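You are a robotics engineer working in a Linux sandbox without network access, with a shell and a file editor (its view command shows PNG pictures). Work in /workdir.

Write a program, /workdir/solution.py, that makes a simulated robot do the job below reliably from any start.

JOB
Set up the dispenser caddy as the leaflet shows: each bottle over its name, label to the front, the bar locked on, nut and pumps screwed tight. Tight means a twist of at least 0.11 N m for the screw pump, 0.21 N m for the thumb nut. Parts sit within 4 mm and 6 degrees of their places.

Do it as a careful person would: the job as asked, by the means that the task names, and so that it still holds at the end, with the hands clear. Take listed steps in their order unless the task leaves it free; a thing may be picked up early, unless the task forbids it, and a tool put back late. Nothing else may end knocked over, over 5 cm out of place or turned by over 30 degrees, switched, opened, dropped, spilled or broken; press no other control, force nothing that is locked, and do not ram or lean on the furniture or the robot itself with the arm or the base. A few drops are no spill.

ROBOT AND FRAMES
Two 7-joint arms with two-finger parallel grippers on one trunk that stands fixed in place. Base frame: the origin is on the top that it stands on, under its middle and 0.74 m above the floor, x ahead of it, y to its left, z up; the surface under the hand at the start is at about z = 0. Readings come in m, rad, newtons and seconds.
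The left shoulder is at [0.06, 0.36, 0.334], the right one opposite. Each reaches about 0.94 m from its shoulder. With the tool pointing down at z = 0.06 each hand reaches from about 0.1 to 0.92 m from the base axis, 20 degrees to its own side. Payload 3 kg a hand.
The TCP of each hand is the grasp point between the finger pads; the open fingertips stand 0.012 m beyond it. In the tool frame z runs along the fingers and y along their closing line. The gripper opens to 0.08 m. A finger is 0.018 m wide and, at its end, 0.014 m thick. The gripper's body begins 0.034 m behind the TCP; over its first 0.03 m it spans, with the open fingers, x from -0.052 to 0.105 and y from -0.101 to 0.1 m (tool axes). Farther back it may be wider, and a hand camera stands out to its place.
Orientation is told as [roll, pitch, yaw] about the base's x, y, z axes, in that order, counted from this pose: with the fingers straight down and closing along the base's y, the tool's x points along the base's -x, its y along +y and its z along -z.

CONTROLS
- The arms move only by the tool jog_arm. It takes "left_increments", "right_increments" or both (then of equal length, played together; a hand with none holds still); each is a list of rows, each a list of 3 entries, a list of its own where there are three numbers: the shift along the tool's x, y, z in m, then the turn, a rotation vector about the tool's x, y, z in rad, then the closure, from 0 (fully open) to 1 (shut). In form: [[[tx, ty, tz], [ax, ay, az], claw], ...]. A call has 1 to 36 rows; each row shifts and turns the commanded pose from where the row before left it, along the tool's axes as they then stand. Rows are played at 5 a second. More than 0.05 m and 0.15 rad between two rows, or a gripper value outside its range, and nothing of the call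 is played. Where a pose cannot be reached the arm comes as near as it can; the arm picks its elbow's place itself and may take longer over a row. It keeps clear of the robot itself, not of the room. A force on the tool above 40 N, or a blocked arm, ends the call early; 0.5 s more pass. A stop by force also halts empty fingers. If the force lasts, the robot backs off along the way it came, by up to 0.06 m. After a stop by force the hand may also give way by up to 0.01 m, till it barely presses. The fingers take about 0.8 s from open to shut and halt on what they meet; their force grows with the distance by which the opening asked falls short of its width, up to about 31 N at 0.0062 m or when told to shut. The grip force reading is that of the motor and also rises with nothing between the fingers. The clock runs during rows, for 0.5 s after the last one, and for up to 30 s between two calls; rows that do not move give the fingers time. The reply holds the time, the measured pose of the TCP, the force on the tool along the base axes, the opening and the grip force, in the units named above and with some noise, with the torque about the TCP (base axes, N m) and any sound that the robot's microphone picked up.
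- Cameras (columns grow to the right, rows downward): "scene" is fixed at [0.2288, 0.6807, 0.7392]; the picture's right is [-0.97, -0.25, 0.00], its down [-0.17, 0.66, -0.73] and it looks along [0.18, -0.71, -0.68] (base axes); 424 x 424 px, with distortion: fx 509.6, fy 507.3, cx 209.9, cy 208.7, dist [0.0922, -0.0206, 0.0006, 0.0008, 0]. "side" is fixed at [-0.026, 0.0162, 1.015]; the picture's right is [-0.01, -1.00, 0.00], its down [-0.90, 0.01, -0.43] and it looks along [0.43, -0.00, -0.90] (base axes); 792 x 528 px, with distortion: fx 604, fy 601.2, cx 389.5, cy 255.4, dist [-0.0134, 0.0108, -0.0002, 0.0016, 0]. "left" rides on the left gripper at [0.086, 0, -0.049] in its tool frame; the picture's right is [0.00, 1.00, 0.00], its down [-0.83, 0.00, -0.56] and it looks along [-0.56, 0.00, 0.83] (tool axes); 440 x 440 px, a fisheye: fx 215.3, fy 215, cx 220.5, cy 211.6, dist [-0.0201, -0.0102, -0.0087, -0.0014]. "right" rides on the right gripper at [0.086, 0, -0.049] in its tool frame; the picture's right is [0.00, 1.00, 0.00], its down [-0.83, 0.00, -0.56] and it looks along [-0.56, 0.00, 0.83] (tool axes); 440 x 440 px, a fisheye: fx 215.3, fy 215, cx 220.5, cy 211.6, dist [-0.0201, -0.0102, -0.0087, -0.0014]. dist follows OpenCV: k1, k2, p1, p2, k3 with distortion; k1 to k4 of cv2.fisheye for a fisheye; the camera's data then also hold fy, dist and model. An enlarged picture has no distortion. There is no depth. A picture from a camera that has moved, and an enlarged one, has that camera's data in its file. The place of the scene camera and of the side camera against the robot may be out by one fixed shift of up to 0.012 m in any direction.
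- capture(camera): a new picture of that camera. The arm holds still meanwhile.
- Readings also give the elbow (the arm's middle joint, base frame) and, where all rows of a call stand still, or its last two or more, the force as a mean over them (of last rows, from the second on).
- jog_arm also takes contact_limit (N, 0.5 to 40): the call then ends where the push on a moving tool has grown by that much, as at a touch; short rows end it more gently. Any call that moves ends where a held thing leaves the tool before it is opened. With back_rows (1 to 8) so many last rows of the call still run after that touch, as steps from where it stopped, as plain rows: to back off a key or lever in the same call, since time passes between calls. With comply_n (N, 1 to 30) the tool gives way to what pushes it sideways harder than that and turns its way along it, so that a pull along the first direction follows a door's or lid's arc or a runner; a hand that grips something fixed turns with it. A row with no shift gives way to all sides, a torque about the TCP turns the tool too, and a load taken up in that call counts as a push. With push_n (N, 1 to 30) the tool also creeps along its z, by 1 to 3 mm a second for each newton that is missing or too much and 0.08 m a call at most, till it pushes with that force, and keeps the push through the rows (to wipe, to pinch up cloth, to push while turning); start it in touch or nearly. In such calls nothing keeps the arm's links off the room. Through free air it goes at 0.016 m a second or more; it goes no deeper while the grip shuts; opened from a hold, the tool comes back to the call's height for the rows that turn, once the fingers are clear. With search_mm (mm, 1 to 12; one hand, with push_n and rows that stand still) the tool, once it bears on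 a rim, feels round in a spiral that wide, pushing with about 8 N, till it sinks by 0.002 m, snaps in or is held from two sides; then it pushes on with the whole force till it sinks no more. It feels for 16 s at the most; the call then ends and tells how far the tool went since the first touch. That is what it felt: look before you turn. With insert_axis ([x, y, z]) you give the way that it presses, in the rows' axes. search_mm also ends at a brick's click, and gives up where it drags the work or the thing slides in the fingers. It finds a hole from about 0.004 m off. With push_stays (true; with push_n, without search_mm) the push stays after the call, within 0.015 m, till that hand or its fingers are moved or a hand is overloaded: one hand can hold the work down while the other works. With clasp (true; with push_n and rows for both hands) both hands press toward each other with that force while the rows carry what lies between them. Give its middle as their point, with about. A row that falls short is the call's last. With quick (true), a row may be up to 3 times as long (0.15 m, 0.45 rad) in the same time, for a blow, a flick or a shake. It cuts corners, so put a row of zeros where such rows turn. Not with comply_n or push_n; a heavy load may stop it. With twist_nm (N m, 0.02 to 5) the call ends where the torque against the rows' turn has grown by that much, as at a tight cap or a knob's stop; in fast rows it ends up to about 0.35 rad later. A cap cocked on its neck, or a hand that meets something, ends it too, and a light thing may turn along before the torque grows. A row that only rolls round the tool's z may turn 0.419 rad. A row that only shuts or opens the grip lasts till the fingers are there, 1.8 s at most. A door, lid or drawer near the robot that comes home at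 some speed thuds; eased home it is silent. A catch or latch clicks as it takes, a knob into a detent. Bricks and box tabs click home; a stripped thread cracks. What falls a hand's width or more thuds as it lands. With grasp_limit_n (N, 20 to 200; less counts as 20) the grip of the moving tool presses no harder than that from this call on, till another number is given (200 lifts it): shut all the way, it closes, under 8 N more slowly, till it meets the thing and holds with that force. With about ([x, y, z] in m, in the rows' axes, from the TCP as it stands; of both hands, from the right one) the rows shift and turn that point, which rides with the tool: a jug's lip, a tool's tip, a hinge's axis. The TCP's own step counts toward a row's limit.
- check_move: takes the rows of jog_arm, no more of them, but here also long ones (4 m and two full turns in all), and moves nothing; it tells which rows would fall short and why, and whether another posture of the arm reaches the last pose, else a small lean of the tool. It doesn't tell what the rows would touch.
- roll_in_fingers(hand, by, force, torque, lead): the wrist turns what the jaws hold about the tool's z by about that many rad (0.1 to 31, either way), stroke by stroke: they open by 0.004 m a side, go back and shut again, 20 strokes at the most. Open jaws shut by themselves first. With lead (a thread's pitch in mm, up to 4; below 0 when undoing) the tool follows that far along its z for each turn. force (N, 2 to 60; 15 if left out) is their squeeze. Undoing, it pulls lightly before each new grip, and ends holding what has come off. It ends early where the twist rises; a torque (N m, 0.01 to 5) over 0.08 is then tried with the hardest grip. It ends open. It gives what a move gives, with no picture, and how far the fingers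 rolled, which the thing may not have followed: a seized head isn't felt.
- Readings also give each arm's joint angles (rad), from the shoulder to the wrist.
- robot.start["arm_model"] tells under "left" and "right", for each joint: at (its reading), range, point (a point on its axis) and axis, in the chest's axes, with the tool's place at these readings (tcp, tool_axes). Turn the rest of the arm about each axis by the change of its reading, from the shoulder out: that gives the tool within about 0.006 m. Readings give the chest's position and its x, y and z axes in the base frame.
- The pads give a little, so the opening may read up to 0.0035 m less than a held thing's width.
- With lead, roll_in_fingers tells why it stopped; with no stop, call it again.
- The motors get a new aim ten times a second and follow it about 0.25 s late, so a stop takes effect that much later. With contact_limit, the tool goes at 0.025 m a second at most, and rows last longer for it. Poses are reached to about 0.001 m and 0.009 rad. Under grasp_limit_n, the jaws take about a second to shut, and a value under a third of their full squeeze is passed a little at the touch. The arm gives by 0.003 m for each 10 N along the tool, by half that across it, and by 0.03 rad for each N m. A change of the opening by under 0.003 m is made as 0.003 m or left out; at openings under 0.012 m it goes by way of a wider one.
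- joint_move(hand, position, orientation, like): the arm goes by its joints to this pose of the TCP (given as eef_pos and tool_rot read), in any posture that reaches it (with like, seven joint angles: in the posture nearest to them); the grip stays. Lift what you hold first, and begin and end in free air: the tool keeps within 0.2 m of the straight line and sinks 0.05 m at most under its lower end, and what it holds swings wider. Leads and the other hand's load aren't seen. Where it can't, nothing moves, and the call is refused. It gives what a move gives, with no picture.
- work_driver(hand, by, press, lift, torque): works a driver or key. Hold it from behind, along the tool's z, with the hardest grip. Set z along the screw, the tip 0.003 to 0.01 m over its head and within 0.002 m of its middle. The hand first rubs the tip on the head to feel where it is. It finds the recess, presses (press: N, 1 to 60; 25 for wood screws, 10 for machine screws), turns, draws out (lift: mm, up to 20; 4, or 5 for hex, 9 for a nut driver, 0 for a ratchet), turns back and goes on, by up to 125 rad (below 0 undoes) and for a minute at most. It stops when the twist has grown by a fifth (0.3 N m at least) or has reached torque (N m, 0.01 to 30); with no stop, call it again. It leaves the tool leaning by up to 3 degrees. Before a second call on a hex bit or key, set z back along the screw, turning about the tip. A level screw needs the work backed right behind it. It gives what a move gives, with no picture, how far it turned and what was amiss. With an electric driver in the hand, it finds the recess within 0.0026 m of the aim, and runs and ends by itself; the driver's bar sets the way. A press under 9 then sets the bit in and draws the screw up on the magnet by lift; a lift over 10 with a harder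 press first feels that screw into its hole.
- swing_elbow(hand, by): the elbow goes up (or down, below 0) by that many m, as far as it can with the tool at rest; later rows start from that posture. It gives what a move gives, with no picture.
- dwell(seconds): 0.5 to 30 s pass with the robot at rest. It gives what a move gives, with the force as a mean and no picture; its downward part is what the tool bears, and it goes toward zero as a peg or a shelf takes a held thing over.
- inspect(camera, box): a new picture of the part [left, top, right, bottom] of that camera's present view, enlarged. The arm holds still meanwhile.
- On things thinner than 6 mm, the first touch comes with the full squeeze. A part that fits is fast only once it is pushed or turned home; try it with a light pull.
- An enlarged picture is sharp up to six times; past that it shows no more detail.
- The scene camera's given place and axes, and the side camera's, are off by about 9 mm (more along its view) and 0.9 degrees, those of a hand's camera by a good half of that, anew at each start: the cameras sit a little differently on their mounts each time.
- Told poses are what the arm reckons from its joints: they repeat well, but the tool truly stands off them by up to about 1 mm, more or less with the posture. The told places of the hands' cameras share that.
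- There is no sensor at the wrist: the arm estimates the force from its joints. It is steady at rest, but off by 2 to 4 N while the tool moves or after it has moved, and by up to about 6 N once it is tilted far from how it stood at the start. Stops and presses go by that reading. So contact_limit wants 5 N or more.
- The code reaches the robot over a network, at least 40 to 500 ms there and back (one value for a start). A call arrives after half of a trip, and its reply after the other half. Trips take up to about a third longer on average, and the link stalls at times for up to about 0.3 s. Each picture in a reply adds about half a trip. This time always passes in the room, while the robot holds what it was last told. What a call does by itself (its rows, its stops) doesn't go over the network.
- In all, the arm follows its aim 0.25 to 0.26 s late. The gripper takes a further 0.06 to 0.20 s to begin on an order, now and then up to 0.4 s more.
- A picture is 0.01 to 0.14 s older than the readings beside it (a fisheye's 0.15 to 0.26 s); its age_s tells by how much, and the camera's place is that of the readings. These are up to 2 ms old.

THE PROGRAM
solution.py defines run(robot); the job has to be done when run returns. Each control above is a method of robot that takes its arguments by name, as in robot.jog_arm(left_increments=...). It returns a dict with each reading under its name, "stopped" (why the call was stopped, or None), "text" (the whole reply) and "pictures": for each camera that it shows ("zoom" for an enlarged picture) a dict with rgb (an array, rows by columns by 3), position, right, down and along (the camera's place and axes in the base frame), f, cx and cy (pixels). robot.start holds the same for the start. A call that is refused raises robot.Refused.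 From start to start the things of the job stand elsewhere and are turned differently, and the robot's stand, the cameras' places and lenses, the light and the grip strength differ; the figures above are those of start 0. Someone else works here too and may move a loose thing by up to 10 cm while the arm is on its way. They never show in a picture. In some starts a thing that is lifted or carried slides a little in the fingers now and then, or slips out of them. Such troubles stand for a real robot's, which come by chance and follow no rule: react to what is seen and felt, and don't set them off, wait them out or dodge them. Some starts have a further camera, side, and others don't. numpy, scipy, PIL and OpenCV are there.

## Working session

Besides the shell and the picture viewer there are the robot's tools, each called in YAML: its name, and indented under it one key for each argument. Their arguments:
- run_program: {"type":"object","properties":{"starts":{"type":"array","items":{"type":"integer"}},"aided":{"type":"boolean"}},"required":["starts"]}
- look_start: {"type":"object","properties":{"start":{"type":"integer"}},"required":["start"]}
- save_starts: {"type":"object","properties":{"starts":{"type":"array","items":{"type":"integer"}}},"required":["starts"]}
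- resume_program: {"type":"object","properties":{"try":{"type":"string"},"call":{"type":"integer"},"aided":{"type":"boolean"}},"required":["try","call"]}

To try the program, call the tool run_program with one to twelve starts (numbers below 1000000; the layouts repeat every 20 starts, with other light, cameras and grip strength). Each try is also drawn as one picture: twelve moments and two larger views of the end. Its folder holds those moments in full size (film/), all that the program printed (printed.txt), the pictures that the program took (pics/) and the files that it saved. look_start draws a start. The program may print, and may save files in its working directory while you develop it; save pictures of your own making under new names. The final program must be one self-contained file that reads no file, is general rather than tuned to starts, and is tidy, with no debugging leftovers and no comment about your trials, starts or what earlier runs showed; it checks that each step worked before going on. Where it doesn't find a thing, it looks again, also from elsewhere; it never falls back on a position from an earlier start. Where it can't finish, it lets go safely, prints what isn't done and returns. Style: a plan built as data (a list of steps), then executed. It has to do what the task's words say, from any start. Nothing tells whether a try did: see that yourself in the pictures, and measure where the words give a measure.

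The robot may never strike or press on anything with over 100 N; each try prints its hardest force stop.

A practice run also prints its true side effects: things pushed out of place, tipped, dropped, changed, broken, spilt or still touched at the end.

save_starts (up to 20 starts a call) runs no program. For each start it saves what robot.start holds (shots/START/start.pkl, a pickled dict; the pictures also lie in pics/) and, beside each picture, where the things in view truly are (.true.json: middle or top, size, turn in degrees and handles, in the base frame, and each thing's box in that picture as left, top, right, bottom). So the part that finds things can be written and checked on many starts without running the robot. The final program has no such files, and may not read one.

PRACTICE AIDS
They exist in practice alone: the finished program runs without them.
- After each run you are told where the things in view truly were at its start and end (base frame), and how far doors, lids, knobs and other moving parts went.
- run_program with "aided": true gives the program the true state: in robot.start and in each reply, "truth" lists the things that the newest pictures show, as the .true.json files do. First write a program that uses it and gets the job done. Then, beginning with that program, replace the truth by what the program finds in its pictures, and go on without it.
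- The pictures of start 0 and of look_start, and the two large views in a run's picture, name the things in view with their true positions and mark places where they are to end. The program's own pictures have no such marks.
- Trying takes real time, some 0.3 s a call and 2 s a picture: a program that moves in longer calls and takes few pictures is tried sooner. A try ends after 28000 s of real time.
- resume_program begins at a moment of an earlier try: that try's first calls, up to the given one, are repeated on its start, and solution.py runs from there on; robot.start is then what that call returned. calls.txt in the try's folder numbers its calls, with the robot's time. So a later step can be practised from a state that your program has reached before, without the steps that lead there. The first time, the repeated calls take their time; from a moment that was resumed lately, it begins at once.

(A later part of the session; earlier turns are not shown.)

```bash
cd /workdir && wc -l src/*.py && ls runs | tail -12
```

```text
   278 src/a_geom.py
   191 src/b_models.py
   305 src/c_vision.py
   233 src/d_find.py
   353 src/e_arm.py
   247 src/f_plan.py
   560 src/g_job.py
  2167 total
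032_start4
033_start4
034_start14
035_start10
036_start20
036_start25
036_start26
036_start31
036_start32
036_start34
036_start35
036_start36
```

```bash
cd /workdir && cat src/g_job.py
```

```text
# ----------------------------------------------------------------- the job

SURVEY = [('left', 0.42), ('left', 0.13), ('right', -0.38), ('right', -0.12)]
NOOKS = [(0.15, 0.15), (0.15, -0.15), (0.5, -0.4), (0.5, 0.45), (0.15, 0.6), (0.2, -0.52)]
NUDGES = [0 * Z] + [radius * compass(angle + 150 * radius) for radius in (0.0018, 0.0035) for angle in angles(6)]
SLIDES = [(0.001, 0.008, 0.04), (0.003, 0.08, 0.12), (0.007, 0.25, 0.12)]    # shift, pitch and roll in the fingers
LAGS = np.arange(-0.15, 1.1, 0.15)     # how far a pump may stay behind the fingers that turn it
NUT_TORQUE, NUT_SNUG = 0.37, 0.3
NUT_TURN, COLLAR_TURN = 37.6, 12.6      # from being set on until they meet their seats


class Job:
    def __init__(self, robot):
        self.rig = Rig(robot)
        self.arms, self.busy = list(self.rig.arms.values()), None
        self.leaflet, self.rest = Item(leaflet_shape(), name='leaflet', twins=[spin(HALF * Z)]), Thing(rest_shape())
        self.caddy = Item(caddy_shape(), name='caddy', twins=[spin(HALF * Z)])
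        self.stand = Item(stand_shape(), name='pump stand')
        self.bottles = {name: make_bottle(name, colour) for name, colour in zip(POCKETS, ('brown', 'green', 'white'))}
        self.bar, self.nut, self.pumps = make_bar(), make_nut(), [make_pump() for _ in POCKETS]
        self.items = [self.leaflet, self.caddy, self.stand, *self.bottles.values(), self.bar, *self.pumps, self.nut]
        self.scene = Scene(robot_body() + self.items + [self.rest])
        for name, x in POCKETS.items():
            self.bottles[name].goals = [Place(frame((x, 0, POCKET_FLOOR)), self.caddy, (0.13, 0.026))]
        self.bar.goals = [Place(frame((BAR_MIDDLE, 0, POST_TOP)), self.caddy, (0.05, 0.032), aside=0.06)]
        self.nut.goals = [Place(standing((POST, 0, NUT_LOOSE), yaw), self.caddy, (0.04, 0.016), 0.0025,
                                thread=NUT_LOOSE - BAR_TOP) for yaw in angles(12)]
        self.necks = {name: Place(standing((x, 0, COLLAR_LOOSE), 0.04), self.caddy, (TUBE + 0.03, 0.018), 0.0025,
                                  thread=COLLAR_LOOSE - COLLAR_TIGHT) for name, x in POCKETS.items()}
        self.holes = [Place(standing((x, 0, STAND_TOP), yaw), self.stand, (TUBE + 0.025, TUBE + 0.008), 0.04)
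                      for x in STAND_HOLES for yaw in angles(12)]
        self.fitted = {}    # the parts that are in their places for good, with their poses on the caddy

    def fit_in(self, part, offset):
        """From now on a part is one with the caddy."""
        self.caddy.shape, self.fitted[part] = self.caddy.shape.joined(part.shape, offset), offset
        for group in (self.items, self.scene.members, self.pumps):
            if part in group:
                group.remove(part)

    # moving about

    def travel(self, arm, goal):
        """Move a hand: directly, or else by way of its parking place."""
        room = Room(self.scene.without(arm.held))
        for stops in ([goal], [PARKING[arm.side], goal]):
            routes = [arm.route(a, b, room, arm.opening, arm.load) for a, b in zip([arm.pose] + stops, stops)]
            if all(routes):
                for route in routes:
                    arm.travel(route)
                return
        raise Trouble(f'there is no clear way for the {arm.side} arm')

    def park(self, arm):
        if separation(arm.pose, PARKING[arm.side])[0] > 0.02:
            self.travel(arm, PARKING[arm.side])

    def use(self, arm):
        """Clear the way for one arm."""
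        self.busy = arm
        self.park(arm.other)

    # looking

    def seats(self, item):
        """The poses that a part has in the places made for it, with their play."""
        if item in self.pumps and self.stand.pose is not None:
            yield [hole.pose for hole in self.holes], RESTING
        if self.caddy.pose is None:
            return
        if item in self.pumps:
            yield [neck.pose @ standing(-0.002 * Z, yaw) for neck in self.necks.values() for yaw in angles(8)], THREADED
        elif item is self.nut:
            yield [self.caddy.pose @ frame((POST, 0, z)) for z in (NUT_LOOSE, BAR_TOP)], THREADED
        elif item.goals:
            yield [item.goals[0].pose], SEATED

    def find(self, item, views, former):
        hints, known = list(self.seats(item)), [] if former is None else [former]
        if known:
            near = [([pose for pose in poses if separation(pose, former)[0] < 0.012], play) for poses, play in hints]
            hints = near + [(known, RESTING)] + hints
        fit = locate(item, hints, views, self.scene.without(item))
        if fit.fair or fit.good:
            item.pose = min((fit.pose @ turn for turn in item.same),
                            key=lambda pose: 9 * tilt_of(pose) + sum(separation(pose, old)[1] for old in known))
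            if item is self.bar and abs(item.pose[2, 3] - REST_TOP) < 0.004:
                self.rest.pose = item.pose @ frame((0.005, 0, -REST_TOP))

    def confirm(self, item, views, slack):
        """Whether views bear out an item's pose, or at least don't speak against it; it follows them beyond a slack."""
        evidence = evidence_on(item, views, self.scene)
        fit = evidence.follow(item.pose, [0.3 * RESTING, RESTING])
        if fit.present and item.drift(fit.pose) > slack:
            item.pose = fit.pose
        return fit.present or evidence.rate(item.pose).support > -0.1

    def take_stock(self, views, items, slack, anew=None):
        """Check some items against views, and look anew for those that are not where they were."""
        doubtful = {item: item.pose for item in items
                    if item is anew or item.pose is None or not self.confirm(item, views, slack)}
        for item in doubtful:
            item.pose = None
        for item, former in doubtful.items():
            self.find(item, views, former)

    def overview(self):
        views = []
        for side, y in SURVEY:
            arm = self.rig.arms[side]
            self.use(arm)
            self.travel(arm, frame((0.4, y, 0.36), rotation(0.5 * Y) @ DOWN))
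            arm.open()
            views.append(arm.look())
        return views

    def look_round(self, item, views, arms):
        """A close view of an item from a side that the views so far leave out."""
        points, outward = marks_on(item)
        others, room = self.scene.without(item).things, Room(self.scene)

        @lru_cache(None)
        def sight(eye):
            clear = unhidden(np.array(eye), points, others)
            return clear, clear & (np.sum(unit(eye - points) * outward, 1) > 0.37)

        fresh = ~np.any([sight(tuple(view.eye))[1] for view in views] + [np.zeros(len(points), bool)], 0)
        options = [(cost + arm.strain(pose) + (2 if views else 0.4) * (arm is not self.busy) - 2 * sight(eye)[0].mean()
                    - 8 * (sight(eye)[1] & fresh).mean() + sum(np.linalg.norm(eye - v.eye) < 0.1 for v in views), arm, pose)
                   for cost, eye, pose in viewpoints(item.middle) for arm in arms if not arm.held]
        for cost, arm, pose in sorted(options, key=lambda option: option[0]):
            if cost < np.inf and pose[2, 3] > 0.16 and room.clearance(arm, [pose], FULL_OPENING) > 0.025:
                self.use(arm)
                route = arm.route(arm.pose, pose, room, FULL_OPENING)
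                if route and arm.reaches(pose):
                    arm.travel(route)
                    arm.open()
                    return arm.look(item.corners)
        raise Trouble(f'there is no way to look at the {item.name}')

    def views_of(self, item, count, arms):
        views = []
        for _ in range(count):
            views.append(self.look_round(item, views, arms))
        return views

    def search(self, item):
        """Look for a missing item behind other things and in the corners of the table."""
        hides = [thing.middle for thing in (self.caddy, self.stand) if thing.pose is not None]
        for spot in hides + [np.r_[nook, 0.03] for nook in NOOKS]:
            nook = Item(Shape([box(0.1, 0.1, 0.03)]), frame(spot), 'table')
            self.find(item, self.views_of(nook, 2, self.arms), None)
            if item.pose is not None:
                return
        raise Trouble(f'the {item.name} is nowhere to be seen')

    def examine(self, item):
        """Place an item and its neighbours from close by, and find the label of a bottle."""
        if item.pose is None:
            self.search(item)
        views = []
        for _ in range(6):
            views.append(self.look_round(item, views, self.arms))
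            if len(views) > 1:
                centre = item.middle
                near = [other for other in self.items if other.pose is None
                        or other.shape.distance(apply(inverse(other.pose), [centre])) < 0.1]
                self.take_stock(views, near, 0.001, item)
                if item.pose is None or self.caddy.pose is None:
                    raise Trouble(f'the {item.name} or the caddy is not where it was')
                if np.linalg.norm(item.middle - centre) > 0.025:
                    views = []
                elif item.sides != 4 or read_label(item, views, self.scene.without(item)) or len(views) > 3:
                    return
        raise Trouble(f'the {item.name} cannot be made out')

    def refit(self, item, view, plays, slack=0.0, leeway=0.012):
        """Bring an item's pose up to date with one more view."""
        fit = evidence_on(item, [view], self.scene).follow(item.pose, plays)
        if not fit.present or np.linalg.norm(fit.pose[:3, 3] - item.pose[:3, 3]) > leeway:
            raise Trouble(f'the {item.name} is not where it was')
        if item.drift(fit.pose) > slack:
            item.pose = fit.pose

    def watch(self, part, view):
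        """Bring the caddy and a screw part on it up to date with one more view; returns the part's pose on it."""
        offset = inverse(self.caddy.pose) @ part.pose
        self.refit(self.caddy, view, [0.3 * RESTING, RESTING], leeway=0.04)
        part.pose = self.caddy.pose @ standing(np.r_[part.goals[0].offset[:2, 3], offset[2, 3]], heading(offset[:3, 0]))
        evidence, play = evidence_on(part, [view], self.scene), THREADED * (1, 1, 0.6, 1, 1, 0.4)
        if not part.shape.turned:
            lag = max(LAGS, key=lambda lag: evidence.sharpen(part.pose @ spin(lag * Z), play).outline - 0.02 * abs(lag))
            part.pose = part.pose @ spin(lag * Z)
        self.refit(part, view, [play, THREADED * (1.5, 1.5, 1, 1, 1, 0.4)])
        part.pose = part.goals[0].threaded(part.pose)
        return inverse(self.caddy.pose) @ part.pose

    # taking and putting

    def places_for(self, part):
        """A part's goals; then where it can be put down to be gripped afresh: first upright, then lying."""
        yield part.goals
        room = Room(self.scene.without(part))
        spots = [standing(spot, yaw) for spot in free_spots(room) for yaw in angles(8)]
        upright = [Place(spot) for spot in spots]
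        if part in self.pumps:
            upright = [hole for hole in self.holes if self.stand.pose is not None
                       and room.gap(Thing(part.shape, shifted(hole.pose, 0.005 * Z))) > -0.001]
        elif part is self.bar and self.rest.pose is not None:
            upright += [Place(self.rest.pose @ standing(REST_TOP * Z, yaw)) for yaw in angles(2)]
        yield rated_places(part, upright, final_holds(part, self.arms, room, (-1, 0.6)), room)
        rolled = [rest @ spin(roll * Z) for rest in part.rests if rest[2, 2] < 0.5
                  for roll in angles(part.sides if rest[2, 2] > -0.9 else 1)]
        lifts = [-lowest(part.shape, pose) for pose in rolled]
        flat = [Place(spot @ shifted(pose, lift * Z), cost=400 * lift) for pose, lift in zip(rolled, lifts) for spot in spots]
        slanted = [backed(frame(part.spot, rotation(side * Z) @ rotation(lean * Y) @ DOWN), 0.005)
                   for side in angles(part.sides) for lean in angles(4) + TURN / 8]
        onward = [(2.5 if grasp[2, 2] < 0 else 10, arm, grasp) for arm in self.arms for grasp in slanted
                  if grasp[2, 2] > 0 or part in self.pumps or lowest(hand_shape(40), grasp) > 0.002]
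        yield rated_places(part, flat, final_holds(part, self.arms, room, (0.6, 1.1)) + onward, room)

    def plan_pick(self, part, fineness):
        """Arm, grasp, way out and place for moving a part, best to a goal or to where it can go on from; or None."""
        scene, arms = self.scene.without(part), {arm: 0.2 * (arm is not self.busy) for arm in self.arms}
        picks, better, doubtful = Picks(part, scene, arms, fineness), [], []

        def promising():
            for places in self.places_for(part):
                dead_ends = []
                for *plan, place in picks.towards(places):
                    if place in dead_ends:
                        continue
                    if not better or any(Picks(replace(part, pose=place.pose), scene, arms).towards(better)):
                        yield *plan, place
                        continue
                    doubtful.append((*plan, place))
                    dead_ends.append(place)
                    if len(dead_ends) > 7:
                        break
                better.extend(places)
            yield from doubtful

        for arm, grasp, way, place in promising():
            self.use(arm)
            if arm.reaches(part.pose @ grasp, shifted(part.pose @ grasp, way[-1]), place.pose @ grasp):
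                return arm, grasp, way, place
        return None

    def draw_out(self, part):
        """Slide a part that lies where it cannot be taken into the open."""
        room = Room(self.scene.without(part))
        touches = [(arm.strain(hand) + 20 * np.hypot(*(hand[:3, 3] - part.middle)[:2]) + part.tried(arm, hand), arm, hand)
                   for hand in touches_on(part) for arm in self.arms]
        touches = [(arm, hand) for cost, arm, hand in sorted(touches, key=lambda touch: touch[0])
                   if cost < np.inf and hand_fits(arm, hand, 0, room) > SNUG]
        for shift, (arm, hand) in itertools.product(ways_along(part, self.arms, room)[:8], touches[:30]):
            end = shifted(hand, shift)
            if (room.clearance(arm, between(hand, end, 0.015, 1) + [backed(end)], 0) > SNUG
                    and arm.route(PARKING[arm.side], backed(hand), Room(self.scene), 0)):
                self.use(arm)
                if arm.reaches(hand, end, backed(end)):
                    part.tries.append((arm, hand))
                    arm.grip(0, LIGHTEST)
                    self.travel(arm, backed(hand))
                    arm.draw(hand, shift)
                    part.pose = shifted(part.pose, shift)
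                    return
        raise Trouble(f'there is no way to take the {part.name} and put it down')

    def approach(self, arm, part, grasp):
        """Go to where the hand stands ready to take a part; returns its view from there."""
        arm.grip(part.opening(grasp))
        self.travel(arm, backed(part.pose @ grasp))
        return arm.look(part.corners)

    def take_aim(self, arm, place, anchor_in_view, slack=0.0):
        """See how the held part sits in the fingers and where its place is."""
        part, plays = arm.held, []
        view = arm.look(np.vstack([part.corners, apply(place.pose, part.spot)]))
        for shift, pitch, roll in SLIDES:
            plays.append(freedom((shift, min(shift, 0.0015), shift), (0.007, pitch, 0.007), arm.pose[:3, :3]))
            if part.grip(arm.grasp).round:
                plays[-1][3:, 5] = roll * part.pose[:3, 2]
        self.refit(part, view, plays, slack, 0.04)
        arm.grasp = inverse(part.pose) @ arm.pose
        if place.anchor and anchor_in_view:
            self.refit(place.anchor, view, [0.3 * RESTING, RESTING], slack)

    def set_down(self, arm, place):
        """Lower the held part from the entrance of a place until it sits there; returns whether it does."""
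        part, room = arm.held, Room(self.scene.without(arm.held))

        def hand(offset):
            return shifted(place.pose, offset) @ arm.grasp

        for stage, height in enumerate(place.stops[1:] + place.stops[-1:]):
            self.take_aim(arm, place, stage == 0 or not place.aside)
            if hand_fits(arm, hand(0 * Z), part.opening(arm.grasp), room) < SNUG / 2:
                return False
            level = hand((part.pose[2, 3] - place.pose[2, 3]) * Z)
            arm.go([level, level, hand(height * Z)], SLOW, contact_limit=10)
        for nudge in NUDGES if place.anchor else NUDGES[:1]:
            above = hand(nudge + place.stops[-1] * Z)
            arm.go([above], SLOW)
            arm.trim(above)
            arm.move([hand(nudge - 0.003 * Z)], GENTLE, contact_limit=7)
            if part.pose[2, 3] < place.pose[2, 3] + place.slack:
                return True
            arm.go([shifted(arm.pose, (above[2, 3] - arm.pose[2, 3]) * Z)], SLOW)
            self.take_aim(arm, place, not place.aside, 0.002)
        return False

    def deliver(self, arm, *planned):
        """Put the held part down as planned, or else into the best kind of place that will have it."""
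        part, failed = arm.held, []
        while len(failed) < 3:
            room = Room(self.scene.without(part))
            places = (place for level in itertools.chain([planned], self.places_for(part))
                      for place in sorted(level, key=lambda place: arm.strain(place.pose @ arm.grasp) + place.cost)
                      if arm.strain(place.pose @ arm.grasp) < np.inf
                      and all(separation(place.pose, other.pose)[0] > 0.001 for other in failed))
            routes = ((place, way_to_place(arm, part, arm.grasp, arm.pose, place, room)) for place in places)
            place, route = next(((place, route) for place, route in routes
                                 if route and arm.reaches(place.pose @ arm.grasp)), (None, None))
            if not place:
                break
            arm.travel(route)
            if self.set_down(arm, place):
                return arm.let_go()
            arm.go([shifted(arm.pose, (place.stops[0] + place.pose[2, 3] - part.pose[2, 3]) * Z)], SLOW)
            failed.append(place)
        raise Trouble(f'the {part.name} cannot be put down')

    def bring(self, choose):
        """Move a part until it is seen to sit in one of its goals; returns it."""
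        for _ in range(7):
            part = choose()
            self.examine(part)
            if part is not choose():
                continue
            if any(goal.holds(part) for goal in part.goals):
                return part
            plan = self.plan_pick(part, 1) or self.plan_pick(part, 3)
            if not plan:
                self.draw_out(part)
                continue
            arm, grasp, way_out, place = plan
            part.tries.append((arm, part.pose @ grasp))
            self.refit(part, self.approach(arm, part, grasp), [0.3 * RESTING, RESTING])
            arm.take(part, grasp)
            arm.go([shifted(arm.pose, offset) for offset in way_out], SLOW, contact_limit=14)
            part.goals[0].turned = 0.0
            self.deliver(arm, place)
        raise Trouble(f'the {part.name} does not stay in its place')

    # screwing

    def plan_stroke(self, part, sides, angle):
        """Arm, grasp and sweep for turning a screw part in by up to an angle, from one of some sides with costs."""
        room = Room(self.scene.without(part))
        part.pose = part.goals[0].threaded(part.pose)
        for sweep in (angle, 0.7 * angle, 0.4 * angle):
            options = []
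            for arm, (side, cost) in itertools.product(self.arms, sides.items()):
                grasp = frame(part.spot, rotation(side * Z) @ DOWN)
                poses = [part.pose @ grasp @ spin(share * sweep * Z) for share in np.linspace(0, 1, 12)]
                options.append((cost + max(map(arm.strain, poses)) + 0.5 * (arm is not self.busy), arm, grasp, poses))
            for cost, arm, grasp, poses in sorted(options, key=lambda option: option[0]):
                if cost < np.inf and room.clearance(arm, poses, part.opening(grasp)) > SNUG:
                    self.use(arm)
                    route = arm.route(arm.pose, backed(poses[0]), Room(self.scene), part.opening(grasp))
                    if route and arm.reaches(poses[0], poses[-1]):
                        return arm, grasp, sweep
        raise Trouble(f'there is no room to turn the {part.name}')

    def stroke(self, part, sides, angle, pitch, force, pace, **limits):
        """Turn a screw part in by up to an angle; returns whether a torque limit was met, and its pose on the caddy."""
        arm, grasp, sweep = self.plan_stroke(part, sides, angle)
        self.watch(part, self.approach(arm, part, grasp))
        arm.take(part, grasp, force)
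        goal, start = part.goals[0], arm.pose
        goal.turned += sweep
        stopped = arm.turn(sweep, pitch, pace, **limits)
        goal.turned += separation(start, arm.pose)[1] - sweep
        arm.let_go()
        if stopped and 'torque' not in stopped:
            raise Trouble(f'the arm was stopped at the {part.name}: {stopped}')
        return bool(stopped), self.watch(part, arm.look(part.corners))

    def pump_for(self, name):
        """The pump on a bottle, or else the handiest of those that are on none."""
        def order(pump):
            if pump.pose is None:
                return 1, 9
            on = [other for other, neck in self.necks.items() if separation(neck.pose, pump.pose)[0] < 0.015]
            if on:
                return 0 if name in on else 2, 0
            return 1, round(tilt_of(pump.pose)) + 0.01 * self.pumps.index(pump)
        pump = min(self.pumps, key=order)
        pump.goals = [self.necks[name]]
        return pump

    # the steps

    def get_bearings(self):
        for arm in self.arms:
            arm.go([shifted(arm.pose, max(0.43 - arm.pose[2, 3], 0) * Z)])
        views = self.overview()
        self.scene.find_sides(views)
        self.take_stock(views, [self.leaflet, self.caddy, self.stand, *self.bottles.values()], 0)
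        if self.caddy.pose is None or self.leaflet.pose is None:
            raise Trouble('the caddy or the leaflet is not in sight')
        self.scene.back = max(thing.corners[:, 0].max() for thing in (self.caddy, self.leaflet))
        for arm in self.arms[::-1]:
            close = self.views_of(self.caddy, 5, [arm])
            if calibrate(arm.camera, self.caddy, close, Scene(robot_body() + [self.leaflet])) > 0.002:
                raise Trouble(f'the views of the {arm.side} camera do not agree')
        self.scene.find_sides(views)
        self.take_stock(views, [item for item in self.items if item is not self.caddy], 0)

    def seat(self, part):
        self.fit_in(self.bring(lambda: part), part.goals[0].offset)

    def seat_bottle(self, name):
        self.seat(self.bottles[name])

    def seat_bar(self):
        self.seat(self.bar)

    def screw_nut(self):
        """Run the nut down in long strokes; once it has resisted short, slow ones twice in a row, give it a last twist."""
        nut, sides, resisted = self.bring(lambda: self.nut), dict.fromkeys(angles(12), 0), 0
        for _ in range(32):
            ahead, before = NUT_TURN - nut.goals[0].turned, self.caddy.pose
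            angle, pace = (min(ahead, HALF), EASY) if ahead > 0.3 and not resisted else (np.clip(-ahead, 0.35, 0.7), GENTLE)
            met, offset = self.stroke(nut, sides, angle, NUT_PITCH, HARDEST, pace, twist_nm=NUT_TORQUE)
            resisted = resisted + 1 if met or separation(before, self.caddy.pose)[1] > 0.1 else 0
            if resisted > 1 and offset[2, 3] < BAR_TOP + 0.0025:
                self.stroke(nut, sides, NUT_SNUG, NUT_PITCH, HARDEST, EASY)
                return self.fit_in(nut, frame((POST, 0, BAR_TOP)))
            if resisted > 3:
                break
        raise Trouble('the nut does not come tight on the bar')

    def screw_pump(self, name):
        """Turn a pump in, stroke by stroke, until it is down and stays behind in light fingers."""
        pump, neck, lags = self.bring(lambda: self.pump_for(name)), self.necks[name], 0
        yaw = heading((inverse(self.caddy.pose) @ pump.pose)[:3, 0])
        if not neck.turned:
            neck.first_yaw = yaw
        neck.turned -= wrap(neck.turned + yaw - neck.first_yaw)
        for _ in range(14):
            angle = 0.6 if lags else np.clip(COLLAR_TURN + 0.5 - neck.turned, 0.6, HALF)
            offset = self.stroke(pump, {-QUARTER: 0, QUARTER: 0.4}, angle, COLLAR_PITCH, LIGHTEST, STEADY)[1]
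            lag = wrap(neck.turned + heading(offset[:3, 0]) - neck.first_yaw)
            neck.turned, lags = neck.turned - lag, lags + 1 if lag > 0.25 else 0
            if lags + (neck.turned > COLLAR_TURN - 0.3) > 1 and offset[2, 3] < COLLAR_TIGHT + 0.0025:
                return self.fit_in(pump, standing((POCKETS[name], 0, COLLAR_TIGHT), heading(offset[:3, 0])))
        raise Trouble(f'the pump of the {name} does not come tight')

    def check_all(self):
        """See that every part still sits in its place, and take the hands away."""
        views = self.views_of(self.caddy, 2, self.arms)
        self.take_stock(views, [self.caddy], 0)
        if self.caddy.pose is None:
            raise Trouble('the caddy is not where it was')
        for part, offset in self.fitted.items():
            part.pose = self.caddy.pose @ offset
        apart = replace(self.scene, members=[*self.scene.without(self.caddy).members, *self.fitted,
                                             Thing(caddy_shape(), self.caddy.pose)])
        for part in self.fitted:
            if evidence_on(part, views, apart).rate(part.pose).match < 0.5:
                raise Trouble(f'the {part.name} is not seen in its place')
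        for arm in self.arms:
            self.park(arm)

    # after trouble

    def stand_back(self):
        """Take the hands out of what they were doing; they keep a loose part."""
        self.rig.call('dwell', seconds=1)
        for arm in self.arms:
            part = arm.held
            if part and not any(goal.holds(part) for goal in part.goals):
                arm.move([shifted(arm.pose, max(0.15 - lowest(part.shape, part.pose), 0) * Z)], SLOW, contact_limit=14)
            elif not part and arm.closure == 1 and arm.opening > 0.003:
                arm.abandon()
            elif arm.pose[2, 3] < 0.16:
                arm.let_go()

    def recover(self):
        """See where everything is now, and put down what is held."""
        self.stand_back()
        self.pumps = self.pumps[1:] + self.pumps[:1]
        self.take_stock(self.overview(), [item for item in self.items if all(item is not arm.held for arm in self.arms)], 0.004)
        if self.caddy.pose is None:
            self.search(self.caddy)
        self.empty_hands()

    def empty_hands(self):
        for arm in self.arms:
            if arm.held:
                self.use(arm)
                self.deliver(arm)

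    def leave(self):
        """End with empty hands that are clear of everything."""
        for action in (self.stand_back, self.empty_hands, *[arm.abandon for arm in self.arms if arm.held],
                       *[partial(self.park, arm) for arm in self.arms]):
            try:
                action()
            except Exception as trouble:
                print('trouble:', trouble)


@dataclass
class Step:
    """What to do, and for which bottles; among these the order is free."""
    task: str
    action: object
    names: tuple = ((),)


EACH_BOTTLE = [(name,) for name in POCKETS]
PLAN = [
    Step('find the things on the table', Job.get_bearings),
    Step('stand the {} over its name, label to the front', Job.seat_bottle, EACH_BOTTLE),
    Step('lay the bar over the necks and the stud', Job.seat_bar),
    Step('screw the nut tight', Job.screw_nut),
    Step('screw a pump tight on the {}', Job.screw_pump, EACH_BOTTLE),
    Step('check the finished caddy', Job.check_all),
]
ATTEMPTS = 5


def carry_out(job, step):
    """Do a step, with fresh attempts after trouble; returns the tasks that are left undone."""
    waiting, troubled = list(step.names), False
    for _ in range(ATTEMPTS + 2 * len(waiting)):
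        try:
            if troubled and step is not PLAN[0]:
                job.recover()
            step.action(job, *waiting[0])
            print('done:', step.task.format(*waiting.pop(0)))
            troubled = False
        except Exception as trouble:
            print('trouble:', trouble)
            waiting, troubled = waiting[1:] + waiting[:1], True
        if not waiting:
            break
    return [step.task.format(*names) for names in waiting]


def run(robot):
    job, undone = Job(robot), []
    for step in PLAN:
        undone += [step.task.format(*names) for names in step.names] if undone else carry_out(job, step)
    job.leave()
    for task in undone:
        print('NOT DONE:', task)
```

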